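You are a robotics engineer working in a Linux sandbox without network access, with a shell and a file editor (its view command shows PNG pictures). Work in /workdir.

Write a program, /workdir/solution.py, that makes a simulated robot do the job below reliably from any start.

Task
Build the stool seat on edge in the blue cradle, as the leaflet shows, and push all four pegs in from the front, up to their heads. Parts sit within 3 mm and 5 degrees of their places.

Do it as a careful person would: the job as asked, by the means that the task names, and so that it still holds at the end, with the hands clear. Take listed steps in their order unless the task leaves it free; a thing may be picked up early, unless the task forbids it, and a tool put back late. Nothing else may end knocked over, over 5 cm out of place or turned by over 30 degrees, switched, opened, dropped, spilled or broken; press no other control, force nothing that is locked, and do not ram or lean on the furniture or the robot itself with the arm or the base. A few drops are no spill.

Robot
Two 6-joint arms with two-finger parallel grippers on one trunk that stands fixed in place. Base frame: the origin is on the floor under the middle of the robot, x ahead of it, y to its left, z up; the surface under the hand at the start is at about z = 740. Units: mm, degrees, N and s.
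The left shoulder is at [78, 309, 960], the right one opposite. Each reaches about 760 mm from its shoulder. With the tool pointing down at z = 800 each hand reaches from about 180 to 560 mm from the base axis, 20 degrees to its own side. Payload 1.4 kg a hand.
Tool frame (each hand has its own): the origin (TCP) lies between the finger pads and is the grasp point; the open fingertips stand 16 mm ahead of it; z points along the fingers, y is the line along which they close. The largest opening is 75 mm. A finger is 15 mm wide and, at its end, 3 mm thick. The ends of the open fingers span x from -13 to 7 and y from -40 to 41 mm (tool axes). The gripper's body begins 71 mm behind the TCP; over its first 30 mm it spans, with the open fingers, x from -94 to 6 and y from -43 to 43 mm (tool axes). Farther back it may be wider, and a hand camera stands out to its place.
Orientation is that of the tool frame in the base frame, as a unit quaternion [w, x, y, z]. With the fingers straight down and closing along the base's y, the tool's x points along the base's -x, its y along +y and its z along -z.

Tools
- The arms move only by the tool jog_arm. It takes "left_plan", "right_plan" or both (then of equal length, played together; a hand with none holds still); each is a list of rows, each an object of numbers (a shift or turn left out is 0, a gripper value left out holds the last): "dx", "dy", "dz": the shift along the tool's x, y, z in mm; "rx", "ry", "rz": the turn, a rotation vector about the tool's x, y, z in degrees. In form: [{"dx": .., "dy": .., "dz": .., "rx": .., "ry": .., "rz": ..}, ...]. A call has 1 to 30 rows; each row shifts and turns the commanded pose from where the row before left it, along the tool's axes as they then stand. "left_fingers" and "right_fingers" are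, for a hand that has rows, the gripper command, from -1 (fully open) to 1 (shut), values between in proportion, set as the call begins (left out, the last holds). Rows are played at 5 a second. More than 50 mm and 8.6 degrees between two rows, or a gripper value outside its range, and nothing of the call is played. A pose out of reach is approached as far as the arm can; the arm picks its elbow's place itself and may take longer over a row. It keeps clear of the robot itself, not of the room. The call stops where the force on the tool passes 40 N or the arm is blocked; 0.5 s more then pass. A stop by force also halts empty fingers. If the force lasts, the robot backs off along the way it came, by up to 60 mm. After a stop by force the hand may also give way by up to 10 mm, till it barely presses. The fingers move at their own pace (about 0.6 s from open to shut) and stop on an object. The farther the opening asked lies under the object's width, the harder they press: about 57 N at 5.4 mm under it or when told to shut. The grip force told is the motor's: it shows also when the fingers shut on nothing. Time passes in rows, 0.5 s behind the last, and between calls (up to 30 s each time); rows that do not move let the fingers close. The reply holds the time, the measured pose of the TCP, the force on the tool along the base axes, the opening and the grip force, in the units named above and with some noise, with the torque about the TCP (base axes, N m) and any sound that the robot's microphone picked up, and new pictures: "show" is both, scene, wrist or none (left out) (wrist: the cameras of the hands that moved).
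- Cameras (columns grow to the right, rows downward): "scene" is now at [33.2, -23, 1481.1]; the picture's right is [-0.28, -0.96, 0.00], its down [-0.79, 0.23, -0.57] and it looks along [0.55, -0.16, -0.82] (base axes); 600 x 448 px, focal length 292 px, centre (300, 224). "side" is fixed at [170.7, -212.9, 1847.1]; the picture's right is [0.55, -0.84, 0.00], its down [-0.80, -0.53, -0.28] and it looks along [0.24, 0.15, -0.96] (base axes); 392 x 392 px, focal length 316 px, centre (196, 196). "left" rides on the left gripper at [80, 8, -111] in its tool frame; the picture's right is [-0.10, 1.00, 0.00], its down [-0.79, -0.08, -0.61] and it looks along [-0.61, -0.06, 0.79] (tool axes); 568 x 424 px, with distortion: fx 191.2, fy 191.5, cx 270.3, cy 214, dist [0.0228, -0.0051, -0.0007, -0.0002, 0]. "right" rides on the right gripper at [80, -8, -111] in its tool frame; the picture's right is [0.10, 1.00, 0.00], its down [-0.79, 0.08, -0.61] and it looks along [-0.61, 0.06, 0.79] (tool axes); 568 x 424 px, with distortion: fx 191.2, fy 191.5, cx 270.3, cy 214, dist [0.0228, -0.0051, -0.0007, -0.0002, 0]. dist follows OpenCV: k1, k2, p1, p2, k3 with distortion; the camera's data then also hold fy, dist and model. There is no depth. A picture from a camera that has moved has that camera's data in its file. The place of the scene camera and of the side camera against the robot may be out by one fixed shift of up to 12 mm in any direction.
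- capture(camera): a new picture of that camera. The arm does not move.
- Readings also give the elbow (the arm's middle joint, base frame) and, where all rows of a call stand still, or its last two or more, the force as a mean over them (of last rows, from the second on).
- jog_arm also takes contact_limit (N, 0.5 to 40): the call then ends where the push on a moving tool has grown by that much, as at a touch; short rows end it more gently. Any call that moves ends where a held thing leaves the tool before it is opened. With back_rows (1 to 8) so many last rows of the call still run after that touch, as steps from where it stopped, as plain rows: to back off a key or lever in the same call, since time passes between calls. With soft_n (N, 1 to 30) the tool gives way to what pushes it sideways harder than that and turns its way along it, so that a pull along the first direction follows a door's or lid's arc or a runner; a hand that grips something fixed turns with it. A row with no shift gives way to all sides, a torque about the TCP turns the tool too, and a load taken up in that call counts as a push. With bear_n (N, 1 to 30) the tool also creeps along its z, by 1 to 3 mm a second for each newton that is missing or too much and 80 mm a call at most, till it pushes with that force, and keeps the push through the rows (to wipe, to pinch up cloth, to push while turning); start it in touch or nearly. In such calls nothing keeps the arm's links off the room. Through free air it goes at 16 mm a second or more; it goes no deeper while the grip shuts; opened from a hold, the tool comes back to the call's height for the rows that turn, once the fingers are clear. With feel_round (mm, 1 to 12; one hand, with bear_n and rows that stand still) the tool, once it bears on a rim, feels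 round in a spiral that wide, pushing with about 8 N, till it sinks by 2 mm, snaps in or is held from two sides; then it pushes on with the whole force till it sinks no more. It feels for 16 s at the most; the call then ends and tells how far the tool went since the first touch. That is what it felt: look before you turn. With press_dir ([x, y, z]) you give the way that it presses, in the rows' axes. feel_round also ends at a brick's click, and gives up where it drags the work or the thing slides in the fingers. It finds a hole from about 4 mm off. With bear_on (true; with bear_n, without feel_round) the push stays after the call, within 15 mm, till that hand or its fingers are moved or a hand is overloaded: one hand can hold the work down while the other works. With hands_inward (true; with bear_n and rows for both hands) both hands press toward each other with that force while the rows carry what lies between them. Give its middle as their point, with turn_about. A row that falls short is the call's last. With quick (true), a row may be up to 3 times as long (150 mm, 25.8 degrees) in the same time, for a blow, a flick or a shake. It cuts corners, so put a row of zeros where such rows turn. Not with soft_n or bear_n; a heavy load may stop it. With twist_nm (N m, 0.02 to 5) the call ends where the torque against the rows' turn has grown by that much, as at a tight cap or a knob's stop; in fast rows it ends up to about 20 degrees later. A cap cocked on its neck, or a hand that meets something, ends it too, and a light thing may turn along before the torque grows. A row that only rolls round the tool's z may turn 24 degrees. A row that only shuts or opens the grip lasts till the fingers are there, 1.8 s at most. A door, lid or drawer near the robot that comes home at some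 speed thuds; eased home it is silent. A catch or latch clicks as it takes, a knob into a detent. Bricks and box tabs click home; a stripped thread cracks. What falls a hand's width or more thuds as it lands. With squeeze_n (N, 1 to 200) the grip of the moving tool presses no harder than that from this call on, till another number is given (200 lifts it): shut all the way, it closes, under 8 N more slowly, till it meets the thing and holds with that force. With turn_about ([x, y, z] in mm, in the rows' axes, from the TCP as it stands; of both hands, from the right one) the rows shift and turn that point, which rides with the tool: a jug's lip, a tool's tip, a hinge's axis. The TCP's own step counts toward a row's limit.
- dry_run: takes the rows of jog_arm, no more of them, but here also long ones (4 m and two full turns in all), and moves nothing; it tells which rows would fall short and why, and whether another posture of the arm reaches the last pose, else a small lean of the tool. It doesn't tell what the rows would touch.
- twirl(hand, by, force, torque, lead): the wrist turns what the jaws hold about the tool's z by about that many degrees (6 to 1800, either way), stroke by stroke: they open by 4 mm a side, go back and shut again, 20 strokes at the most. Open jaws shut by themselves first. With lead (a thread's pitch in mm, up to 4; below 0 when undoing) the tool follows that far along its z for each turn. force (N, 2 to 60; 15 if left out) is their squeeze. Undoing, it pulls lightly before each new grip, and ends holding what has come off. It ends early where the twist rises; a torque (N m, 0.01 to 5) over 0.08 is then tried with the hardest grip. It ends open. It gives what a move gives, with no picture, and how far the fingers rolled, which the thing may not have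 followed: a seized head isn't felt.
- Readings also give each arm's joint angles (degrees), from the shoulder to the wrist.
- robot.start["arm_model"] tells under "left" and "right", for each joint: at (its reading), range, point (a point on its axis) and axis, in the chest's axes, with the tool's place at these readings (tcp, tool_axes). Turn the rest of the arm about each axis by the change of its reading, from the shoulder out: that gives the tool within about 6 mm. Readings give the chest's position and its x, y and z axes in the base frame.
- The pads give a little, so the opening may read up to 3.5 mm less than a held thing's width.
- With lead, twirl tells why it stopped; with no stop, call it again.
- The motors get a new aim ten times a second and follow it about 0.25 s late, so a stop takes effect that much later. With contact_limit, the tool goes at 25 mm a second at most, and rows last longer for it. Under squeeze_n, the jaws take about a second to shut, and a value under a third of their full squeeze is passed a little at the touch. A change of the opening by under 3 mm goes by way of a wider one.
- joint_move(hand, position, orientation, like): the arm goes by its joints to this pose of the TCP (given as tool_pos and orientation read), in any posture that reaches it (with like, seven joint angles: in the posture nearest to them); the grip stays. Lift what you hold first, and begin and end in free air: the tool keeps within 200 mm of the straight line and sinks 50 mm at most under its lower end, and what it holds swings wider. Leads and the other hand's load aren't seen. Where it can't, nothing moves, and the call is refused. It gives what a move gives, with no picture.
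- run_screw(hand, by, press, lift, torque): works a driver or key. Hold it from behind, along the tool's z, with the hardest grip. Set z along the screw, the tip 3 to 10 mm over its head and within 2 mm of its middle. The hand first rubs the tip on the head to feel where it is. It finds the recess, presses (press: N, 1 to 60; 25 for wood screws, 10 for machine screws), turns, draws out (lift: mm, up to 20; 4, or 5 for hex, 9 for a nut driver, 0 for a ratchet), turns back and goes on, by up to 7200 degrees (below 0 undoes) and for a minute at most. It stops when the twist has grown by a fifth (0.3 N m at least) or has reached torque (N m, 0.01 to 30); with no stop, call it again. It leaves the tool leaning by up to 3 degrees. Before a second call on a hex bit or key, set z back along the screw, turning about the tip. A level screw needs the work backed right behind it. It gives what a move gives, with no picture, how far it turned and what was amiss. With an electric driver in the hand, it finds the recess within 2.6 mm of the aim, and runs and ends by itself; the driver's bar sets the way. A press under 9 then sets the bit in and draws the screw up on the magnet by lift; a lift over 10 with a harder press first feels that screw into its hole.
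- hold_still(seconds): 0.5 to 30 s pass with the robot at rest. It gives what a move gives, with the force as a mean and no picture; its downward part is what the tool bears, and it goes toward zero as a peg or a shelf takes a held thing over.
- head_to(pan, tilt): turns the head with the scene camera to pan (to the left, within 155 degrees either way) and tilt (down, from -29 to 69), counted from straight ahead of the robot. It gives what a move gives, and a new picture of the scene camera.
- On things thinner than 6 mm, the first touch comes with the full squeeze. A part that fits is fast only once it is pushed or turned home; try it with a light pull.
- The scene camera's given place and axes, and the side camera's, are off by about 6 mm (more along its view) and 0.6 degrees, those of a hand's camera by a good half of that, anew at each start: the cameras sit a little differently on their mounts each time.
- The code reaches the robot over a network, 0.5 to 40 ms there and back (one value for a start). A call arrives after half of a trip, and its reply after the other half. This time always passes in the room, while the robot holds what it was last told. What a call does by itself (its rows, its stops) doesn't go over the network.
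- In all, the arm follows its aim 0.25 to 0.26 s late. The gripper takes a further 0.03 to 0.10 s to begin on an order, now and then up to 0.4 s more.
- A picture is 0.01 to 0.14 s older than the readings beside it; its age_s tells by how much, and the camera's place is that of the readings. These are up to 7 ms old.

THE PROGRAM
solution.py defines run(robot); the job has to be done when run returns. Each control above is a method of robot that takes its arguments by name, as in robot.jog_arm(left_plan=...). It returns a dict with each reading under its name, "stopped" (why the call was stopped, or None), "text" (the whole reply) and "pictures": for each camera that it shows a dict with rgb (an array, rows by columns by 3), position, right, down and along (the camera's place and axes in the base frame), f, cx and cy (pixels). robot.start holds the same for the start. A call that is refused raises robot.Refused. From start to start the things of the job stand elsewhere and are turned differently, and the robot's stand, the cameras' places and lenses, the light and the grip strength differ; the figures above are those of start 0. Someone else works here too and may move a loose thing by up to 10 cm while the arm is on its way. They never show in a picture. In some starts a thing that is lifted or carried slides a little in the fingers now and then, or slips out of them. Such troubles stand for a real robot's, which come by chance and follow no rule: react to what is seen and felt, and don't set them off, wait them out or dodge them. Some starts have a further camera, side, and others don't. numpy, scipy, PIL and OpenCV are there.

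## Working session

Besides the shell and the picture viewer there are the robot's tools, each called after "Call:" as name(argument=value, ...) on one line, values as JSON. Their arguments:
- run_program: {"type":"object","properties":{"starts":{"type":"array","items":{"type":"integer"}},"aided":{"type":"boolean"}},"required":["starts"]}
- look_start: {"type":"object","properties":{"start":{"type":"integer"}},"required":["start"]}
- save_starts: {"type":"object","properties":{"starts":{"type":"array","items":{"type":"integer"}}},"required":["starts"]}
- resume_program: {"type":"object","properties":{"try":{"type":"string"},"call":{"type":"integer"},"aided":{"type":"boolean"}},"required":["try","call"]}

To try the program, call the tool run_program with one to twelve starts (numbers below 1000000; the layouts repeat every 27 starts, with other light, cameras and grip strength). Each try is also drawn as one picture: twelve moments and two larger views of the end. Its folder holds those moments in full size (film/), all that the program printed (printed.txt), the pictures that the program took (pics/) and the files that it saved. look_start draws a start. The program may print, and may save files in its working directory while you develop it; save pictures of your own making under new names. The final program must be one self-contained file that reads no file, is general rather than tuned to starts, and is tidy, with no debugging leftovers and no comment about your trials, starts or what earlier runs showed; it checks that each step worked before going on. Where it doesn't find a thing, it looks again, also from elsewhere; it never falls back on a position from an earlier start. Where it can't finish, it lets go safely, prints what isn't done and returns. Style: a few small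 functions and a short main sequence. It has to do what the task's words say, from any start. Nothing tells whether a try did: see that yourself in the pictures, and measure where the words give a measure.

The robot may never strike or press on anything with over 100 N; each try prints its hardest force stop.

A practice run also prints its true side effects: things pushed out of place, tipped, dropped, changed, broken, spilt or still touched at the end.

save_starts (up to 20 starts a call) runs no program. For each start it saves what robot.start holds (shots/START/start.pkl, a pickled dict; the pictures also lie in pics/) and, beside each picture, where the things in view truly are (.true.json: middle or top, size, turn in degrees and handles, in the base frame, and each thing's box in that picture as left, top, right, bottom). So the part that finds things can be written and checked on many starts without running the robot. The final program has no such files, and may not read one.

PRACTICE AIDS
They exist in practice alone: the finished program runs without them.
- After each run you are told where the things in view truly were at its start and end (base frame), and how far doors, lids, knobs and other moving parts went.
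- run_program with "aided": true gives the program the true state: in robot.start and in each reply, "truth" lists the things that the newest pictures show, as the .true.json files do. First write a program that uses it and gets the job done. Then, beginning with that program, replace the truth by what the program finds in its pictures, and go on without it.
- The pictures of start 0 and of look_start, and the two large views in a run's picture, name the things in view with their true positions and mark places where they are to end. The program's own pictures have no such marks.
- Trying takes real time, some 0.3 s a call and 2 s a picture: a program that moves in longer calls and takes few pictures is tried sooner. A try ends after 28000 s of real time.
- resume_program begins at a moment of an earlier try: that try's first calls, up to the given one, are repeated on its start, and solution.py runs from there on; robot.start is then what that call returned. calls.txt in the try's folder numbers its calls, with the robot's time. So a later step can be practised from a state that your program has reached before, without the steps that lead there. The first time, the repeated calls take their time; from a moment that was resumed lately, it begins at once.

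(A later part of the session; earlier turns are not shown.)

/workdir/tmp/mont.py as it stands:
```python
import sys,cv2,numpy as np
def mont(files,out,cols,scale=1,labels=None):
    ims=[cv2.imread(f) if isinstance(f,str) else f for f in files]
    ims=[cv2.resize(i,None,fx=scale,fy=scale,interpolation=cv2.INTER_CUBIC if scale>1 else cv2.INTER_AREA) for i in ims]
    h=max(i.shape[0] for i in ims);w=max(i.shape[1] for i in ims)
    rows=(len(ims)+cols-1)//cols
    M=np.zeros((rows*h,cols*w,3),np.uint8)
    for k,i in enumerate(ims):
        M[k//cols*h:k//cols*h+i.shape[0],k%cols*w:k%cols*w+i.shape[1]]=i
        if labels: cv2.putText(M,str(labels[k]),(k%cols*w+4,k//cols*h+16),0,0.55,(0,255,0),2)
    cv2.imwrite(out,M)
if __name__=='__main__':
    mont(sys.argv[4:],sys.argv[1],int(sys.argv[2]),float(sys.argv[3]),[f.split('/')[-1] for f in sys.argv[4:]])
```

View /workdir/runs/022_start0/film.png

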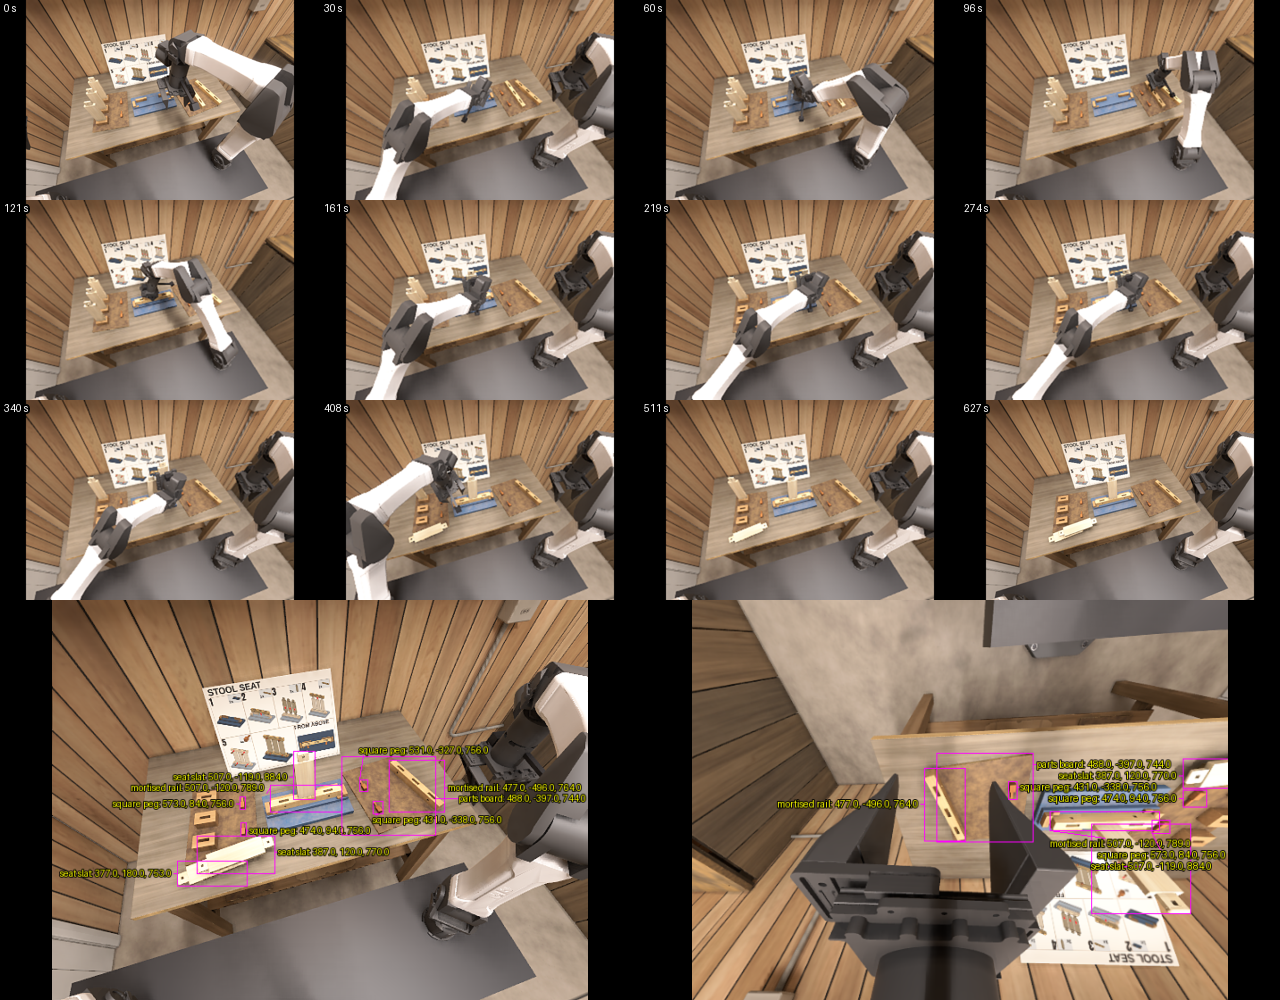

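```bash
cd /workdir/runs/022_start0 && grep -v "^  call\|^     [lr] e=" fits.txt | grep -v "^[0-9]* part" | cut -c1-200 | head -150
```

```text
2 fixed q0.85 w510 [  6.9 -10.4   0.2   0.1  -0.3   0.7]
3 fixed q0.76 w580 [-4.1  3.6  3.2 -0.3 -0.2  0.1]
4 fixed q0.81 w680 [-4.1  2.  -0.9  0.2  0.1 -0.6]
5 fixed q0.70 w569 [-1.4  1.5  1.2  0.3  0.1  0.2]
6 fixed q0.87 w508 [ 2.7  0.5 -0.1 -0.   0.1 -0.1]
7 fixed q0.86 w577 [ 9.6  1.5 -0.4  2.  -0.9 -3.7]
8 fixed q0.77 w708 [-4.1  1.6  2.7  0.3  0.3  0.1]
9 fixed q0.82 w477 [-1.9  0.3 -0.7 -0.2  0.4 -0.4]
10 fixed q0.75 w670 [ 0.9 -3.7 -0.6 -0.1  0.4  0.1]
11 fixed q0.86 w588 [ 5.   3.3 -1.2 -0.5  0.1 -0.1]
## bottom rail None
SNAP call 24
pick 0.2 right [ 497.96 -398.23  764.19] [   0.      0.      5.   -116.4   116.4    20.53]
12 fixed q0.75 w515 [ 2.7  1.3  1.9 -0.4  0.6  0.2]
sight True 0.67 [ 497.57 -398.85  764.74] [0.66 0.27 1.09 0.9  0.21 0.05]
13 fixed q0.72 w487 [ 0.9  2.2  0.6 -0.2  0.4 -0. ]
sight True 0.51 [ 497.62 -398.8   764.73] [0.6  0.25 0.71 0.84 0.14 0.05]
14 fixed q0.60 w427 [ 0.6  0.5 -0.1 -0.2  0.2 -0.1]
sight True 0.5 [ 497.52 -398.05  764.56] [0.6  0.2  0.48 0.69 0.1  0.04]
miss [-0.8  0.3 -0.8  0.3 -0.   0.1]
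15 fixed q0.73 w499 [-1.   0.9 -1.7 -0.1 -0.1 -0.1]
15 held q0.88 w230 [ 0.2 -0.1  0.3 -0.2  0.1 -0.1]
picked [ 0.3 -0.1  0.2 -0.2  0.  -0.1]
16 fixed q0.72 w185 [-0.6 -0.7 -2.7  0.3  0.3 -0.1]
16 held q0.86 w229 [ 0.  -0.  -0.   0.3  0.1 -0.1]
     r [-3.6  0.5 48.3  0.1  0.8  0.1] [48.4  4. ] sway [ 0.  0.  0.  0.  0. -0.]
17 fixed q0.76 w170 [ 0.8  0.8  0.1 -0.   0.2  0.1]
17 held q0.87 w229 [ 0.  -0.1 -0.   0.  -0.   0. ]
     r [ 0.6  0.9 34.7  0.2 -0.1  0.2] [35.1  1. ] sway [ 0.  0.  0.  0.  0. -0.]
18 fixed q0.76 w168 [ 0.2  0.5 -0.4  0.1  0.1 -0.1]
18 held q0.89 w229 [ 0.  -0.  -0.   0.1  0.  -0. ]
     r [ 0.4  0.9 28.8  0.3  0.1  0. ] [29.3  1. ] sway [ 0.  0.  0.  0.  0. -0.]
  push 29.3 0 [1.3, -0.1, 2.4] rail[-9 -4 79]1
19 fixed q0.83 w164 [-0.1  0.2 -0.4  0.1  0.1  0. ]
19 held q0.90 w229 [ 0. -0. -0.  0.  0. -0.]
     r [-0.3  0.8 22.9  0.2  0.2 -0. ] [23.2  0.9] sway [ 0.  0.  0.  0.  0. -0.]
  push 23.2 0 [1.8, -1.1, 2.0] rail[-9 -4 73]1
20 fixed q0.86 w164 [ 0.1  0.  -0.2  0.   0.  -0. ]
20 held q0.88 w229 [-0.   0.  -0.   0.1 -0.  -0. ]
     r [ 0.1  1.2 16.8  0.2  0.1 -0.1] [17.2  1.3] sway [ 0.  0.  0.  0.  0. -0.]
  push 17.2 0 [1.3, -1.3, 3.0] rail[-9 -4 67]1
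21 fixed q0.83 w212 [ 0.2  0.1 -0.3 -0.   0.   0. ]
21 held q0.88 w229 [-0. -0. -0. -0. -0.  0.]
     r [-0.1  1.3 10.5  0.2  0.1 -0.1] [10.8  1.3] sway [ 0.  0.  0.  0.  0. -0.]
  push 10.8 0 [1.2, 0.8, 2.4] rail[-9 -4 60]1
22 fixed q0.84 w214 [ 0.1  0.1 -0.  -0.   0.1  0.1]
22 held q0.88 w229 [ 0. -0. -0. -0.  0.  0.]
     r [0.2 1.3 4.8 0.1 0.1 0.3] [5.  1.3] sway [ 0.  0.  0.  0.  0. -0.]
  push 5.0 0 [0.5, 0.2, 3.6] rail[-8 -4 54]1
23 fixed q0.84 w216 [ 0.  -0.   0.2 -0.  -0.  -0. ]
23 held q0.89 w229 [ 0. -0. -0.  0.  0. -0.]
     r [-0.1  1.  -0.3 -0.   0.1 -0. ] [-0.2  1. ] sway [ 0.  0.  0.  0.  0. -0.]
  push -0.2 0 [1.1, -0.6, 5.0] rail[-9 -4 49]1
24 fixed q0.61 w301 [-0.9 -0.4 -1.5  0.2 -0.1  0. ]
24 gauge q0.94 w234 [ 0.3  0.6 -0.7 -0.3  0.4  0. ]
  gauge right 0.94 234 -0.2 [ 0.3  0.6 -0.7 -0.3  0.4  0. ] rail[-8 -4 49]0
## middle slat None
SNAP call 53
pick 1.6 left [464.72 210.32 859.79] [ -4.   0. -23.   0. 112.   0.]
25 fixed q0.68 w325 [ 0.4 -0.3 -2.1 -0.2  0.2  0.1]
sight True 0.75 [465.51 209.75 861.55] [1.49 0.18 0.22 0.08 0.37 1.02]
26 fixed q0.64 w274 [-1.1 -1.1  0.1  0.1 -0.2 -0.3]
sight True 0.8 [464.97 210.05 861.83] [1.04 0.15 0.28 0.09 0.35 0.89]
27 fixed q0.54 w213 [ 1.1  0.4 -0.5 -0.1  0.2 -0.5]
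sight True 0.61 [465.61 209.15 861.34] [0.8  0.1  0.31 0.07 0.28 0.72]
miss [-1.2 -0.6 -0.  -0.3  0.3  0.3]
28 fixed q0.55 w279 [-0.5  0.4 -0.3 -0.   0.  -0.5]
28 held q0.75 w214 [-1.5 -0.1  1.3 -0.7  2.3 -0.4]
picked [ 0.1 -0.2  0.9 -0.7  2.  -0.4]
29 fixed q0.71 w366 [-2.4  0.3  0.9  0.2  0.3 -0.1]
29 near q0.83 w296 [-0.2  0.1  0.1  0.   0.2  0. ]
29 held q0.81 w214 [ 0.3  0.1 -0.4 -0.3 -0.9 -0.2]
     l [-4.5  2.5 50.2  0.3 -0.8  0.6] [50.3  3.2] sway [ 0.1  0.1  0.1  0.   0.2 -0. ]
30 fixed q0.65 w476 [ 1.   0.8 -0.5 -0.2  0.3  0.2]
30 near q0.75 w406 [-0.3 -0.2  0.5 -0.2  0.5  0. ]
30 held q0.78 w214 [ 0.   0.  -0.2  0.2  0.1  0. ]
     l [-0.3 -1.6 38.7 -0.4 -0.4 -0.4] [38.8  2.3] sway [ 0.4 -0.1  0.1  0.1  0.5  0.1]
31 fixed q0.75 w409 [-0.1  0.  -0.3 -0.1  0.   0.1]
31 near q0.77 w423 [ 0.1 -0.  -0.4 -0.  -0.2 -0. ]
31 held q0.75 w214 [-0.   0.  -0.1 -0.3  0.  -0.1]
     l [ 1.7  0.2 32.7  0.2  0.6  0.3] [32.7  0.6] sway [-0.4 -0.   0.1 -0.  -0.2  0. ]
32 fixed q0.73 w416 [-0.   0.7 -0.6 -0.1  0.2  0.4]
32 near q0.78 w413 [-0.1 -0.   0.  -0.   0.1 -0. ]
32 held q0.78 w196 [ 0.  -0.   0.  -0.5 -0.2 -0.2]
     l [-0.3 -0.  27.3 -0.5 -0.3  0.6] [27.4  0.9] sway [ 0.  -0.   0.  -0.   0.1  0. ]
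  push 27.4 0 [1.5, -1.1, 2.8] slat[-11  -4 171]2 rail[-8 -4 49]0
33 fixed q0.76 w421 [ 0.7 -0.5  0.1  0.3  0.2  0.2]
33 near q0.82 w415 [-0.1 -0.2  0.2 -0.1  0.2 -0. ]
33 held q0.80 w196 [-0.  -0.  -0.  -0.4  0.  -0.2]
     l [-1.  -0.2 27.  -0.2 -0.7  0.8] [27.   0.6] sway [ 0.2 -0.2  0.   0.   0.2  0.1]
  push 27.0 1 [-0.9, 0.5, 4.4] slat[-11  -4 171]2 rail[-8 -4 49]0
34 fixed q0.71 w426 [ 0.1 -0.1  0.3  0.2  0.3  0.2]
34 near q0.82 w417 [-0.2 -0.3  0.6 -0.2  0.5 -0. ]
34 held q0.78 w196 [ 0.  -0.  -0.1 -0.5  0.  -0.2]
     l [-2.1 -0.4 26.8  0.  -1.1  0.6] [26.9  0.3] sway [ 0.6 -0.3 -0.   0.1  0.5  0.2]
  push 26.9 2 [2.8, -1.7, 1.5] slat[-11  -5 170]2 rail[-8 -4 49]0
35 fixed q0.74 w433 [-1.1 -0.8  0.6  0.3  0.   0. ]
35 near q0.84 w417 [-0.1 -0.4  0.2 -0.2  0.2  0. ]
35 held q0.79 w196 [-0.   0.  -0.1 -0.4  0.1 -0.2]
     l [-1.5 -1.  27.1  0.3 -0.7  0.6] [27.2  0.4] sway [ 0.2 -0.4  0.   0.1  0.2  0.2]
  push 27.2 3 [-5.1, 3.0, 1.0] slat[-10  -6 171]2 rail[-8 -5 49]0
36 fixed q0.59 w572 [-1.6  0.1 -0.2  0.1 -0.   0.3]
36 near q0.70 w406 [-0.3 -0.2  0.3 -0.1  0.2 -0.1]
36 gauge q0.83 w190 [ 0.8 -0.3  1.4  0.1  0.7  0. ]
  gauge left 0.83 190 1.4 [ 0.8 -0.3  1.4  0.1  0.7  0. ] slat[ -8  -5 144]0 rail[-8 -5 49]0
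## right slat None
SNAP call 81
pick 1.4 left [543.22 202.52 860.07] [ -8.   0. -23.   0. 112.   0.]
37 fixed q0.52 w421 [ 0.7 -0.1 -0.6  0.   0.1 -0.5]
sight True 0.79 [546.62 201.36 860.6 ] [1.54 0.27 0.23 0.11 0.39 1.09]
38 fixed q0.49 w182 [ 0.1  0.5 -0.1 -0.1 -0.1  0.2]
sight True 0.72 [546.37 201.72 859.9 ] [1.02 0.15 0.24 0.08 0.27 0.61]
39 fixed q0.62 w82 [ 1.6  0.1 -0.3 -0.   0.2 -0.1]
sight True 0.62 [546.07 201.11 860.03] [0.81 0.12 0.3  0.08 0.28 0.61]
miss [-3.3  0.8 -0.   0.2  0.   0.3]
40 fixed q0.64 w85 [ 1.   0.5 -0.1 -0.1  0.1 -0.2]
sight True 0.67 [546.15 200.77 859.39] [0.79 0.11 0.3  0.08 0.28 0.61]
miss [-2.3 -0.6 -0.6  0.2 -0.2  0. ]
41 fixed q0.68 w90 [ 0.5  0.2 -0.2 -0.   0.  -0.2]
41 held q0.72 w211 [-0.6  0.1  0.2 -0.8  0.9 -0.2]
picked [ 1.5  0.1  0.5 -0.8  1.  -0.2]
42 fixed q0.65 w497 [ 1.4 -0.4  0.3 -0.   0.3  0.5]
42 near q0.66 w194 [ 0.1 -1.  -0.4  0.  -0.2  0. ]
42 held q0.54 w211 [ 0.3 -0.1 -1.4  0.  -1.   0. ]
     l [-2.6  6.2 45.2  0.7 -0.2  0.6] [45.3  7.4] sway [-0.3 -1.   0.1  0.  -0.2 -0. ]
43 fixed q0.63 w536 [ 0.7  0.1  0.1 -0.1  0.1  0. ]
43 near q0.68 w213 [ 0.6 -1.  -2.1 -0.1 -1.2 -0.1]
43 held q0.57 w210 [ 0.3 -0.  -0.5 -0.1 -0.6 -0. ]
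     l [ 2.7 -0.7 40.6 -0.5  0.1 -0.3] [40.8  2.6] sway [-1.8 -0.9  0.3 -0.1 -1.2  0.1]
44 fixed q0.70 w558 [ 0.3  0.4  0.5 -0.   0.1  0.1]
44 near q0.73 w225 [ 0.1 -0.7 -0.6 -0.1 -0.2 -0. ]
44 held q0.55 w205 [ 0.2 -0.1 -0.2 -0.1 -0.5  0. ]
     l [-4.  -7.3 40.5 -1.6 -2.6 -0.2] [41.1 10.4] sway [-0.5 -0.7  0.2 -0.  -0.2  0.1]
45 fixed q0.66 w562 [ 0.4  0.9 -0.1 -0.2  0.1  0.1]
45 near q0.65 w230 [ 0.3 -1.  -1.1  0.  -0.6  0.1]
45 held q0.57 w204 [-0.   0.  -0.4  0.  -0.5 -0. ]
     l [-0.1 -5.2 40.7 -1.6 -0.9 -0.1] [41.2  8.3] sway [-1.  -1.   0.2  0.  -0.6 -0. ]
46 fixed q0.66 w565 [ 0.6  0.2  0.1 -0.1 -0.1  0. ]
46 near q0.65 w236 [ 0.4 -1.  -1.3  0.  -0.7  0.1]
46 held q0.58 w212 [-0.   0.  -0.1 -0.   0.1 -0. ]
     l [ 0.9 -2.2 40.8 -1.2 -0.4  0.2] [41.1  4.4] sway [-1.1 -1.   0.2  0.  -0.7 -0.1]
47 fixed q0.65 w562 [ 0.4  0.  -0.2 -0.1 -0.1  0.1]
47 near q0.66 w229 [ 0.3 -0.6 -1.3  0.  -0.7  0. ]
47 held q0.58 w212 [ 0.   0.   0.1 -0.  -0.1 -0. ]
     l [ 0.4 -3.  40.7 -0.9 -0.7 -0. ] [40.9  4.7] sway [-1.1 -0.6  0.3 -0.  -0.7 -0. ]
48 fixed q0.64 w563 [ 0.6  0.1 -0.  -0.1 -0.1  0. ]
48 near q0.67 w230 [ 0.3 -0.8 -1.3  0.1 -0.6  0. ]
48 held q0.57 w212 [ 0. -0.  0. -0. -0. -0.]
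     l [ 0.1 -2.6 40.6 -1.  -0.9  0.1] [40.9  4.5] sway [-1.1 -0.7  0.3 -0.  -0.6 -0. ]
49 fixed q0.63 w566 [ 0.6 -0.1  0.1 -0.  -0.   0.2]
```

```bash
cd /workdir/runs/022_start0 && python3 ../../tmp/mont.py /workdir/tmp/m.png 2 0.6 ov/040.jpg ov/041.jpg ov/042.jpg ov/046.jpg; grep -v "^  call\|^     [lr] e=" fits.txt | grep -v "^[0-9]* part" | cut -c1-200 | sed -n '150,230p'
```

```text
49 fixed q0.63 w566 [ 0.6 -0.1  0.1 -0.  -0.   0.2]
49 near q0.65 w239 [ 0.2 -0.8 -0.9  0.  -0.3  0. ]
49 held q0.57 w211 [ 0.1 -0.  -0.   0.  -0.   0. ]
     l [-0.  -1.5 40.5 -1.4 -1.   0.3] [40.9  4.2] sway [-0.8 -0.8  0.3  0.  -0.3 -0. ]
50 fixed q0.61 w560 [ 1.1  0.5  0.  -0.2 -0.1  0.4]
50 near q0.65 w232 [ 0.2 -1.1 -0.7  0.1 -0.4  0.1]
50 held q0.56 w203 [-0.  -0.  -0.1 -0.1  0.  -0. ]
     l [ 1.3 -2.  40.8 -1.  -0.2 -0.1] [41.1  4. ] sway [-0.7 -1.   0.2  0.  -0.4 -0.1]
  push 41.1 1 [-7.6, 7.0, 2.8] slat[ -8 -80 173]1 rail[-8 -5 49]0
51 fixed q0.66 w556 [ 1.7  1.2  0.8 -0.1  0.3  0.4]
51 near q0.66 w227 [ 0.3 -0.8 -1.3 -0.  -0.6 -0. ]
51 held q0.57 w202 [ 0.1 -0.  -0.1 -0.2  0.8 -0.1]
     l [ 1.8 -2.1 40.5 -1.1 -0.1  0.5] [40.8  4.2] sway [-1.1 -0.8  0.2 -0.  -0.6  0. ]
  push 40.8 2 [-0.7, 2.5, 7.3] slat[ -8 -80 173]1 rail[-8 -5 49]0
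52 fixed q0.67 w554 [ 1.3  0.1 -0.1 -0.1 -0.   0.4]
52 near q0.68 w226 [ 0.  -0.8 -0.4  0.  -0.1  0. ]
52 held q0.55 w195 [ 0.  -0.  -0.2 -0.2  0.1 -0. ]
     l [-1.1 -2.2 40.6 -1.1 -1.5  0.6] [40.9  4.2] sway [-0.3 -0.8  0.1  0.  -0.1 -0. ]
  push 40.9 3 [-6.8, 5.4, 5.1] slat[-10 -80 173]2 rail[-7 -5 49]0
!! Traceback (most recent call last):
  File "solution.py", line 1435, in build
    (press_home if joint in bench.built else insert)(bench, joint)
    ~~~~~~~~~~~~~~~~~~~~~~~~~~~~~~~~~~~~~~~~~~~~~~~~^^^^^^^^^^^^^^
  File "solution.py", line 1358, in insert
    raise Setback('the part did not go in')
<run_path>.Setback: the part did not go in

## right slat None
SNAP call 118
53 fixed q0.59 w513 [ 0.3  1.   0.2 -0.1  0.1  0.1]
53 near q0.64 w197 [ 0.2 -1.  -0.6 -0.1 -0.3 -0.1]
53 held q0.56 w195 [-0.2  0.  -0.2  0.1  0.3  0. ]
     l [ 0.9  7.2 41.5  2.6  1.8  0.1] [42.4 12.1] sway [-0.5 -1.   0.1 -0.  -0.3  0.1]
54 fixed q0.63 w512 [ 0.6 -0.4  0.   0.2  0.2  0.1]
54 near q0.68 w203 [-0.  -1.1 -0.2  0.  -0.1  0. ]
54 held q0.57 w204 [ 0.   0.1  0.1 -0.   0.2 -0.1]
     l [ 1.3  8.7 40.6  1.5 -0.2  1.2] [41.  11.7] sway [-0.2 -1.1  0.1  0.  -0.1 -0. ]
55 fixed q0.50 w456 [ 1.  -0.6 -0.3  0.2  0.2 -0. ]
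55 near q0.65 w173 [-0.3 -1.4  0.7  0.1  0.5  0. ]
55 held q0.55 w188 [-0.  -0.1 -0.1 -0.2 -0.   0. ]
     l [ 5.7  8.8 41.2  0.8 -2.3  2.2] [41.5 10.6] sway [ 0.5 -1.4  0.  -0.   0.5 -0.1]
56 fixed q0.58 w471 [ 1.  -0.3 -0.1  0.2  0.3  0.1]
56 near q0.69 w176 [ 0.3 -1.3 -1.2 -0.  -0.6 -0.1]
56 held q0.54 w188 [ 0.   0.  -0.1 -0.1 -0.1 -0.1]
     l [ 8.4  5.6 41.4 -0.1 -0.6  1.7] [41.4 10. ] sway [-1.  -1.3  0.2 -0.1 -0.6  0. ]
57 fixed q0.56 w473 [ 0.8 -1.  -0.7  0.4  0.3  0. ]
57 near q0.72 w179 [ 0.2 -1.1 -1.1  0.  -0.5 -0. ]
57 held q0.53 w188 [ 0.1 -0.   0.1 -0.3  0.  -0.1]
     l [ 6.6  4.6 41.1 -0.3 -1.2  1.3] [41.2  9.2] sway [-0.9 -1.1  0.2 -0.1 -0.5  0. ]
58 fixed q0.62 w511 [ 0.4  0.3 -0.5 -0.2 -0.1  0. ]
58 near q0.64 w199 [ 0.7 -1.2 -2.2  0.3 -1.2  0.2]
58 held q0.52 w187 [-0.1 -0.  -0.1 -0.1 -0.1 -0. ]
     l [ 2.1 -3.1 40.8 -1.  -0.5  0.3] [41.1  5. ] sway [-1.9 -1.2  0.3  0.  -1.2 -0.4]
59 fixed q0.64 w504 [ 0.7 -0.6 -0.8  0.2  0.2  0.1]
59 near q0.64 w197 [ 0.  -1.3 -0.4  0.  -0.1 -0. ]
59 held q0.53 w188 [ 0.1  0.  -0.  -0.1 -0.  -0.1]
     l [ 1.8  2.  40.9 -1.  -1.9  0.5] [41.3  5.5] sway [-0.4 -1.2  0.1 -0.  -0.1 -0. ]
60 fixed q0.61 w542 [ 1.   0.2  0.2 -0.   0.1  0. ]
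60 near q0.64 w214 [ 0.1 -1.  -0.8  0.2 -0.2  0. ]
60 held q0.54 w187 [-0.1 -0.   0.  -0.1  0.  -0. ]
     l [-1.6 -5.8 40.7 -1.3 -0.4 -0.3] [41.1  8.2] sway [-0.8 -1.   0.2 -0.  -0.2 -0.2]
61 fixed q0.66 w535 [ 1.3  0.2 -0.2  0.2  0.5  0.3]
61 near q0.70 w206 [ 0.2 -0.9 -0.9  0.1 -0.3 -0. ]
61 held q0.55 w187 [-0.1  0.  -0.2 -0.1  0.1 -0.1]
     l [ 0.1 -5.3 40.7 -1.8  0.1 -1. ] [41.2  8.7] sway [-0.9 -0.9  0.2 -0.1 -0.3 -0. ]
  push 41.2 1 [2.8, -7.3, 6.2] slat[ -9 -83 173]2 rail[-8 -5 49]0
62 fixed q0.67 w535 [ 1.8  0.1 -0.4  0.1  0.3  0.2]
62 near q0.62 w210 [ 0.1 -0.9 -0.7  0.2 -0.1  0.1]
62 held q0.54 w187 [ 0.1 -0.   0.  -0.  -0.  -0. ]
     l [-2.7 -7.4 40.7 -1.9 -1.4 -0.4] [41.3 11.1] sway [-0.6 -0.9  0.2 -0.  -0.1 -0.2]
  push 41.3 2 [-0.7, 2.8, 8.9] slat[-11 -85 173]2 rail[-8 -5 49]0
63 fixed q0.67 w558 [ 2.2  0.5  0.2 -0.   0.2  0.4]
63 near q0.65 w224 [ 0.2 -1.  -0.8 -0.  -0.3 -0. ]
63 held q0.53 w188 [-0.  -0.   0.1 -0.3 -0.1 -0.1]
     l [-2.8 -6.9 40.9 -2.9 -1.6  0.8] [41.9 12.4] sway [-0.8 -0.9  0.2  0.  -0.3  0. ]
  push 41.9 3 [1.8, 0.1, 8.8] slat[-11 -84 173]3 rail[-8 -5 49]0
!! Traceback (most recent call last):
  File "solution.py", line 1435, in build
    (press_home if joint in bench.built else insert)(bench, joint)
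    ~~~~~~~~~~~~~~~~~~~~~~~~~~~~~~~~~~~~~~~~~~~~~~~~^^^^^^^^^^^^^^
  File "solution.py", line 1358, in insert
```

View /workdir/tmp/m.png

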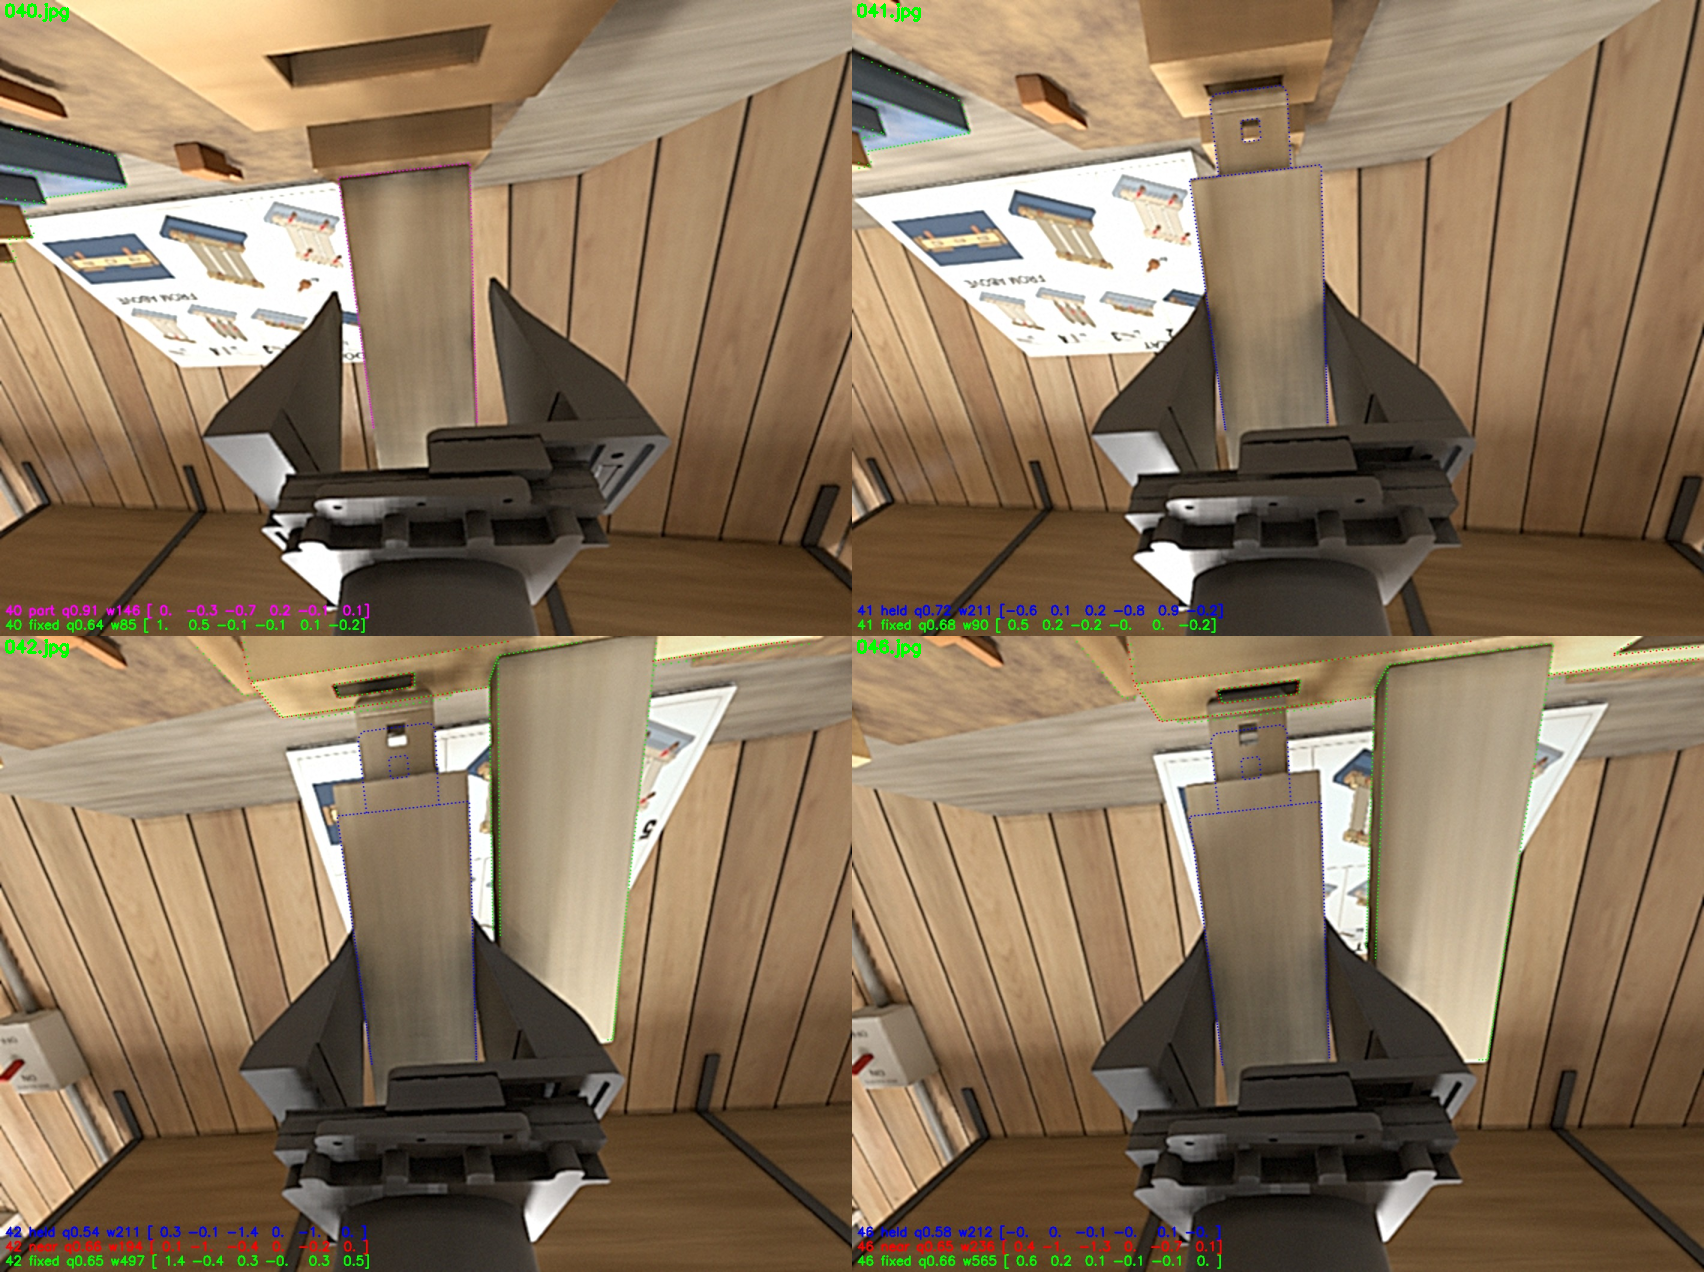

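```bash
cd /workdir/runs/022_start0 && grep -v "^     [lr] e=" fits.txt | grep -v "^[0-9]* part" | grep -v "^    [ ~(a-z]\|File" | cut -c1-170 | awk '/SNAP call 1[4-9]/{f=1} f' | head -120
```

```text
SNAP call 142
  call 143 jog_arm t=300.9  [] w=53.2,34.7 
  call 144 jog_arm t=301.6  [] w=53.2,34.7 
64 fixed q0.71 w679 [-1.1  1.2 -1.4 -0.3 -0.   0. ]
64 near q0.82 w322 [-0.3  0.3  0.5 -0.1  0.1 -0.1]
64 held q0.46 w191 [-0.3  0.1 -0.2  0.1  1.8  0. ]
64 held q0.79 w214 [9.7 0.1 3.7 0.9 3.4 0.4]
  call 145 jog_arm t=304.9  [] w=53.2,34.7 
  call 146 jog_arm t=305.6  [] w=53.2,34.7 
65 fixed q0.69 w550 [-0.6  0.6  0.4 -0.   0.1  0.2]
65 near q0.80 w281 [-0.1 -1.3 -0.4 -0.   0.  -0. ]
65 held q0.81 w224 [ 0.2  0.1  0.2  0.3 -0.3 -0. ]
  call 147 jog_arm t=309.1  [] w=53.2,34.7 
  call 148 jog_arm t=309.8  [] w=53.2,34.7 
66 fixed q0.74 w501 [-0.1  0.8  0.2 -0.1  0.2 -0.1]
66 near q0.77 w232 [ 0.2 -0.9 -0.9  0.1 -0.3  0. ]
66 held q0.66 w224 [-0.3 -0.  -0.9  0.3  2.4  0.2]
  call 149 jog_arm t=312.7  [] w=53.2,34.7 
  call 150 jog_arm t=313.4  [] w=53.2,34.7 
67 fixed q0.74 w474 [-0.9  0.6 -0.2  0.   0.2  0. ]
67 near q0.77 w246 [-0.2 -0.4 -0.  -0.1  0.1 -0.1]
67 held q0.82 w227 [ 0.5 -0.   0.   0.3  1.3  0.1]
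  call 151 jog_arm t=316.5  [] w=53.2,34.7 
  call 152 jog_arm t=317.2  [] w=53.2,34.7 
68 fixed q0.71 w468 [-0.8  1.1  0.5 -0.1  0.1  0. ]
68 near q0.77 w243 [-0.1 -0.5 -0.2 -0.1  0.  -0.1]
68 held q0.81 w243 [-0.1  0.1  0.   0.2  1.5 -0. ]
  call 153 jog_arm t=320.3  [] w=53.2,34.7 
  call 154 jog_arm t=321.0  [] w=53.2,34.7 
69 fixed q0.73 w421 [-0.6  1.3  0.1 -0.3  0.  -0.1]
69 near q0.66 w198 [ 0.  -0.8  0.1 -0.   0.   0. ]
69 held q0.55 w201 [ 0.  -0.4 -0.4 -0.   0.3  0.1]
  call 155 jog_arm t=323.9  [] w=53.2,34.7 
  call 156 jog_arm t=324.6  [] w=53.2,34.7 
70 fixed q0.46 w292 [-1.1  0.6  1.3 -0.1 -0.1 -0.3]
70 near q0.86 w45 [-1.2 -1.2 -0.2  0.  -0.  -0.5]
70 held q0.62 w224 [-0.3 -0.2 -0.5  0.3  2.3 -0.3]
  call 157 jog_arm t=327.2  [] w=53.2,34.7 
  call 158 jog_arm t=328.0  [] w=53.2,34.7 
71 fixed q0.57 w268 [-0.2 -0.3 -0.5  0.2  0.1  0.4]
71 near q0.66 w74 [ 0.1 -0.1 -0.3 -0.4 -0.  -0.3]
71 held q0.68 w227 [ 0.2  0.3  0.6  0.2  1.6 -0.1]
  call 159 jog_arm t=330.4  [] w=53.2,34.7 
  call 160 jog_arm t=331.1  [] w=53.2,34.7 
72 fixed q0.74 w321 [ 0.2  1.5  0.8 -0.3  0.1 -0. ]
72 near q0.67 w95 [-0.4 -0.4  1.5 -0.1  0.6 -0. ]
72 held q0.84 w245 [-0.3  0.4 -0.7  0.1  1.9  0.3]
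  push 33.0 1 [0.5, -1.0, 1.3] slat[-17 -82 176]2 rail[-8 -4 49]0
  call 161 jog_arm t=335.6  [] w=53.2,34.7 
  call 162 jog_arm t=336.3  [] w=53.2,34.7 
73 fixed q0.74 w230 [ 0.5  0.5 -0.7 -0.3  0.   0. ]
73 near q0.00 w0 [0. 0. 0. 0. 0. 0.]
!! Traceback (most recent call last):
<run_path>.Setback: the work is not to be seen in its place

  call 163 jog_arm t=337.7  [] w=53.2,34.7 
  call 164 jog_arm t=340.3  [] w=53.2,34.7 
## right slat None
SNAP call 164
lay 6.263860933497595 [-134.06  300.98   16.     62.83   73.18  -62.83]
  call 165 jog_arm t=348.2  [] w=53.2,34.7 
  call 166 jog_arm t=354.7  [] w=53.2,34.7 
  call 167 jog_arm t=355.5  [] w=53.2,34.7 
  call 168 jog_arm t=356.2  [] w=53.2,34.7 
74 fixed q0.49 w10 [ 0.6 -0.3  0.1  0.1  0.1 -0.1]
74 held q0.83 w229 [-0.3  0.1 -0.1  0.4  0.5 -0. ]
  call 169 jog_arm t=358.8  [] w=53.2,34.7 
  call 170 jog_arm t=360.5  [] w=64.1,34.7 
  call 171 jog_arm t=363.5  [] w=64.1,34.7 
  call 172 jog_arm t=367.2  [] w=64.1,34.7 
  call 173 head_to t=368.2  [] w=64.1,34.7 
  call 174 jog_arm t=374.9  [] w=75.0,34.7 
  call 175 jog_arm t=378.5  [] w=75.0,34.7 
  call 176 jog_arm t=379.2  [] w=75.0,34.7 
76 fixed q0.75 w382 [-1.7  0.5  0.1 -0.2 -0.3 -0.1]
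  call 177 jog_arm t=383.2  [] w=75.0,34.7 
  call 178 jog_arm t=385.2  [] w=75.0,74.8 
  call 179 jog_arm t=387.9  [] w=75.0,74.8 
  call 180 jog_arm t=388.7  [] w=75.0,74.8 
77 fixed q0.78 w734 [-0.9 -0.6 -1.1  0.1 -0.   0.1]
  call 181 jog_arm t=403.2  [] w=75.0,74.8 
  call 182 jog_arm t=408.4  [] w=75.0,74.8 
  call 183 jog_arm t=409.1  [] w=75.0,74.8 
78 fixed q0.76 w809 [-2.9  0.8  0.3 -0.  -0.4 -0.2]
  call 184 jog_arm t=421.1  [] w=75.0,74.8 
  call 185 jog_arm t=424.4  [] w=75.0,74.8 
  call 186 jog_arm t=425.1  [] w=75.0,74.8 
79 fixed q0.74 w911 [-1.3 -0.7 -0.3 -0.  -0.1 -0. ]
pick 0.8 right [ 622.23 -545.49  857.31] [ -8.   0. -23.   0. 112.   0.]
  call 187 jog_arm t=434.0  [] w=75.0,74.8 
  call 188 jog_arm t=438.4  [] w=75.0,74.8 
  call 189 jog_arm t=439.1  [] w=75.0,74.8 
80 fixed q0.56 w305 [ 3.9  1.  -0.6 -0.2  0.2  0.7]
sight False 0.0 [ 622.23 -545.49  857.31] [5.28 6.29 1.94 0.89 0.58 2.68]
!! Traceback (most recent call last):
<run_path>.Setback: the part is not where it was

## right slat None
SNAP call 189
  call 190 jog_arm t=443.0  [] w=75.0,74.8 
  call 191 head_to t=444.0  [] w=75.0,74.8 
  call 192 jog_arm t=453.5  [] w=75.0,74.8 
  call 193 jog_arm t=454.2  [] w=75.0,74.8 
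82 fixed q0.68 w757 [-2.3  0.4  0.1 -0.1 -0.4 -0.1]
  call 194 jog_arm t=458.1  [] w=75.0,74.8 
  call 195 jog_arm t=460.8  [] w=75.0,74.8 
  call 196 jog_arm t=461.5  [] w=75.0,74.8 
83 fixed q0.79 w633 [-0.2 -0.  -0.4 -0.   0.1  0.1]
  call 197 jog_arm t=477.3  [] w=75.0,74.8 
  call 198 jog_arm t=482.8  [] w=75.0,74.8 
  call 199 jog_arm t=483.5  [] w=75.0,74.8 
84 fixed q0.63 w410 [-0.8 -0.  -0.3  0.1 -0.   0.1]
  call 200 jog_arm t=495.3  [] w=75.0,74.8 
  call 201 jog_arm t=498.6  [] w=75.0,74.8 
  call 202 jog_arm t=499.3  [] w=75.0,74.8 
85 fixed q0.81 w427 [-0.5 -0.8 -0.5  0.1 -0.1 -0. ]
pick 1.3 left [619.38 193.73 859.52] [ -4.   0. -11.   0. 106.   0.]
  call 203 jog_arm t=510.9  [] w=75.0,74.8 
  call 204 jog_arm t=512.2  [] w=75.0,74.8 
  call 205 jog_arm t=518.2  [] w=75.0,74.8 
```

```bash
cd /workdir/runs/022_start0 && python3 ../../tmp/mont.py /workdir/tmp/m.png 3 0.42 ov/064.jpg ov/065.jpg ov/067.jpg ov/069.jpg ov/070.jpg ov/072.jpg ov/073.jpg ov/074.jpg ov/076.jpg; grep -A40 "SNAP call 142" fits.txt | grep "^     l" | cut -c1-200;  grep -A90 "SNAP call 142" fits.txt | tail -50| grep "^     l" | cut -c1-200
```

```text
     l e=[ 0.14  2.83  1.29  4.61 -4.21  0.61] side=[-1 -1  1 -1 -1 -1] run=[1.9 4.8 9.4 7.8 1.2 3.1] -> [-19.3   8.8 -54.2]
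     l [-14.9   3.3 -14.3   5.4  10.3  -4.3] [-10.7  35.3] sway [ 0.6  0.3 -0.  -0.   0.1  0.1]
     l e=[ 0.34  1.55  0.49  3.97 -3.13  0.22] side=[-1  1  1 -1 -1 -1] run=[ 0.8  0.8  5.7 13.2  0.8  0.8] -> [-14.    2.3 -33.1]
     l [-11.8   1.9   2.6   3.7   4.5  -2.7] [ 4.1 20.9] sway [-0.4 -1.2  0.1  0.   0.   0. ]
     l e=[ 0.38  0.35  1.32  0.43 -3.04 -0.55] side=[-1  1  1 -1 -1 -1] run=[0.8 0.8 1.2 3.  0.8 0.8] -> [ -9.3  -5.2 -17.3]
     l [-8.1 -7.  15.8  1.7  5.2 -3.5] [16.7 18.8] sway [-1.  -0.9  0.2 -0.  -0.3 -0.1]
     l e=[ 0.68  0.93 -0.41  2.77 -1.89  0.26] side=[-1  1  1 -1 -1 -1] run=[0.8 0.8 4.1 7.9 0.8 0.8] -> [-11.   -4.4 -16.3]
     l [-10.9  -5.8  15.1   2.3   3.5  -2.6] [16.  18.2] sway [-0.  -0.4  0.1 -0.   0.1  0.1]
     l e=[ 0.68  0.94 -0.01  2.29 -1.59  0.78] side=[-1  1  1 -1 -1 -1] run=[0.8 0.8 1.2 4.5 0.8 0.8] -> [-10.6  -4.1 -17.7]
     l [-9.7 -5.5 14.6  1.7  4.1 -2.1] [15.4 17.9] sway [-0.2 -0.4  0.2 -0.   0.   0.1]
     l e=[ 0.29  1.02 -0.35  0.56 -1.15  0.31] side=[-1  1  1 -1 -1 -1] run=[0.8 0.8 2.4 6.7 0.8 2.6] -> [ -4.1  -4.2 -11.6]
     l [-3.9 -4.9 21.7  0.6  1.5 -1.4] [21.9  7.1] sway [ 0.  -0.8 -0.1  0.   0.  -0. ]
     l e=[-1.6   0.44 -0.08 -1.95  0.98 -0.84] side=[-1  1  1 -1 -1 -1] run=[0.8 0.8 0.8 1.5 0.8 0.8] -> [15.8 13.3  1.5]
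     l [15.9 13.8 33.7 -0.1  1.3  1.9] [33.7 13.9] sway [ 0.2 -1.4  1.4 -0.5 -0.1  0.1]
     l e=[-1.19  0.36 -0.23  0.08  0.82 -0.09] side=[-1  1  1 -1 -1 -1] run=[0.8 0.8 2.5 4.4 0.8 2. ] -> [10.5 11.7 -1.9]
     l [12.5 11.7 31.8 -0.1  1.3  1.4] [31.9 11.6] sway [-0.2 -0.2  0.  -0.2 -0.   0.5]
     l e=[ 0.87 -0.93  0.28  0.67 -0.03 -0.21] side=[ 1  1  1 -1  1 -1] run=[1.6 0.8 1.5 4.6 0.6 1.9] -> [-8.1 -5.9  6.7]
     l [-10.8  -6.7  32.8   0.6   1.4  -1.1] [33.  13.7] sway [ 1.3 -0.4 -0.   0.   0.6  0.1]
     l e=[-0.41 -1.57  0.29  0.87  0.2   1.27] side=[-1 -1  1 -1 -1  1] run=[0.2 0.1 0.1 0.3 0.3 0.3] -> [ 3.3  3.1 13.3]
     l e=[-0.35  1.09 -0.47  0.67 -0.04  1.09] side=[-1 -1 -1  1 -1  1] run=[0.  3.8 2.9 6.8 0.  0. ] -> [  2.8   2.3 -10.6]
```

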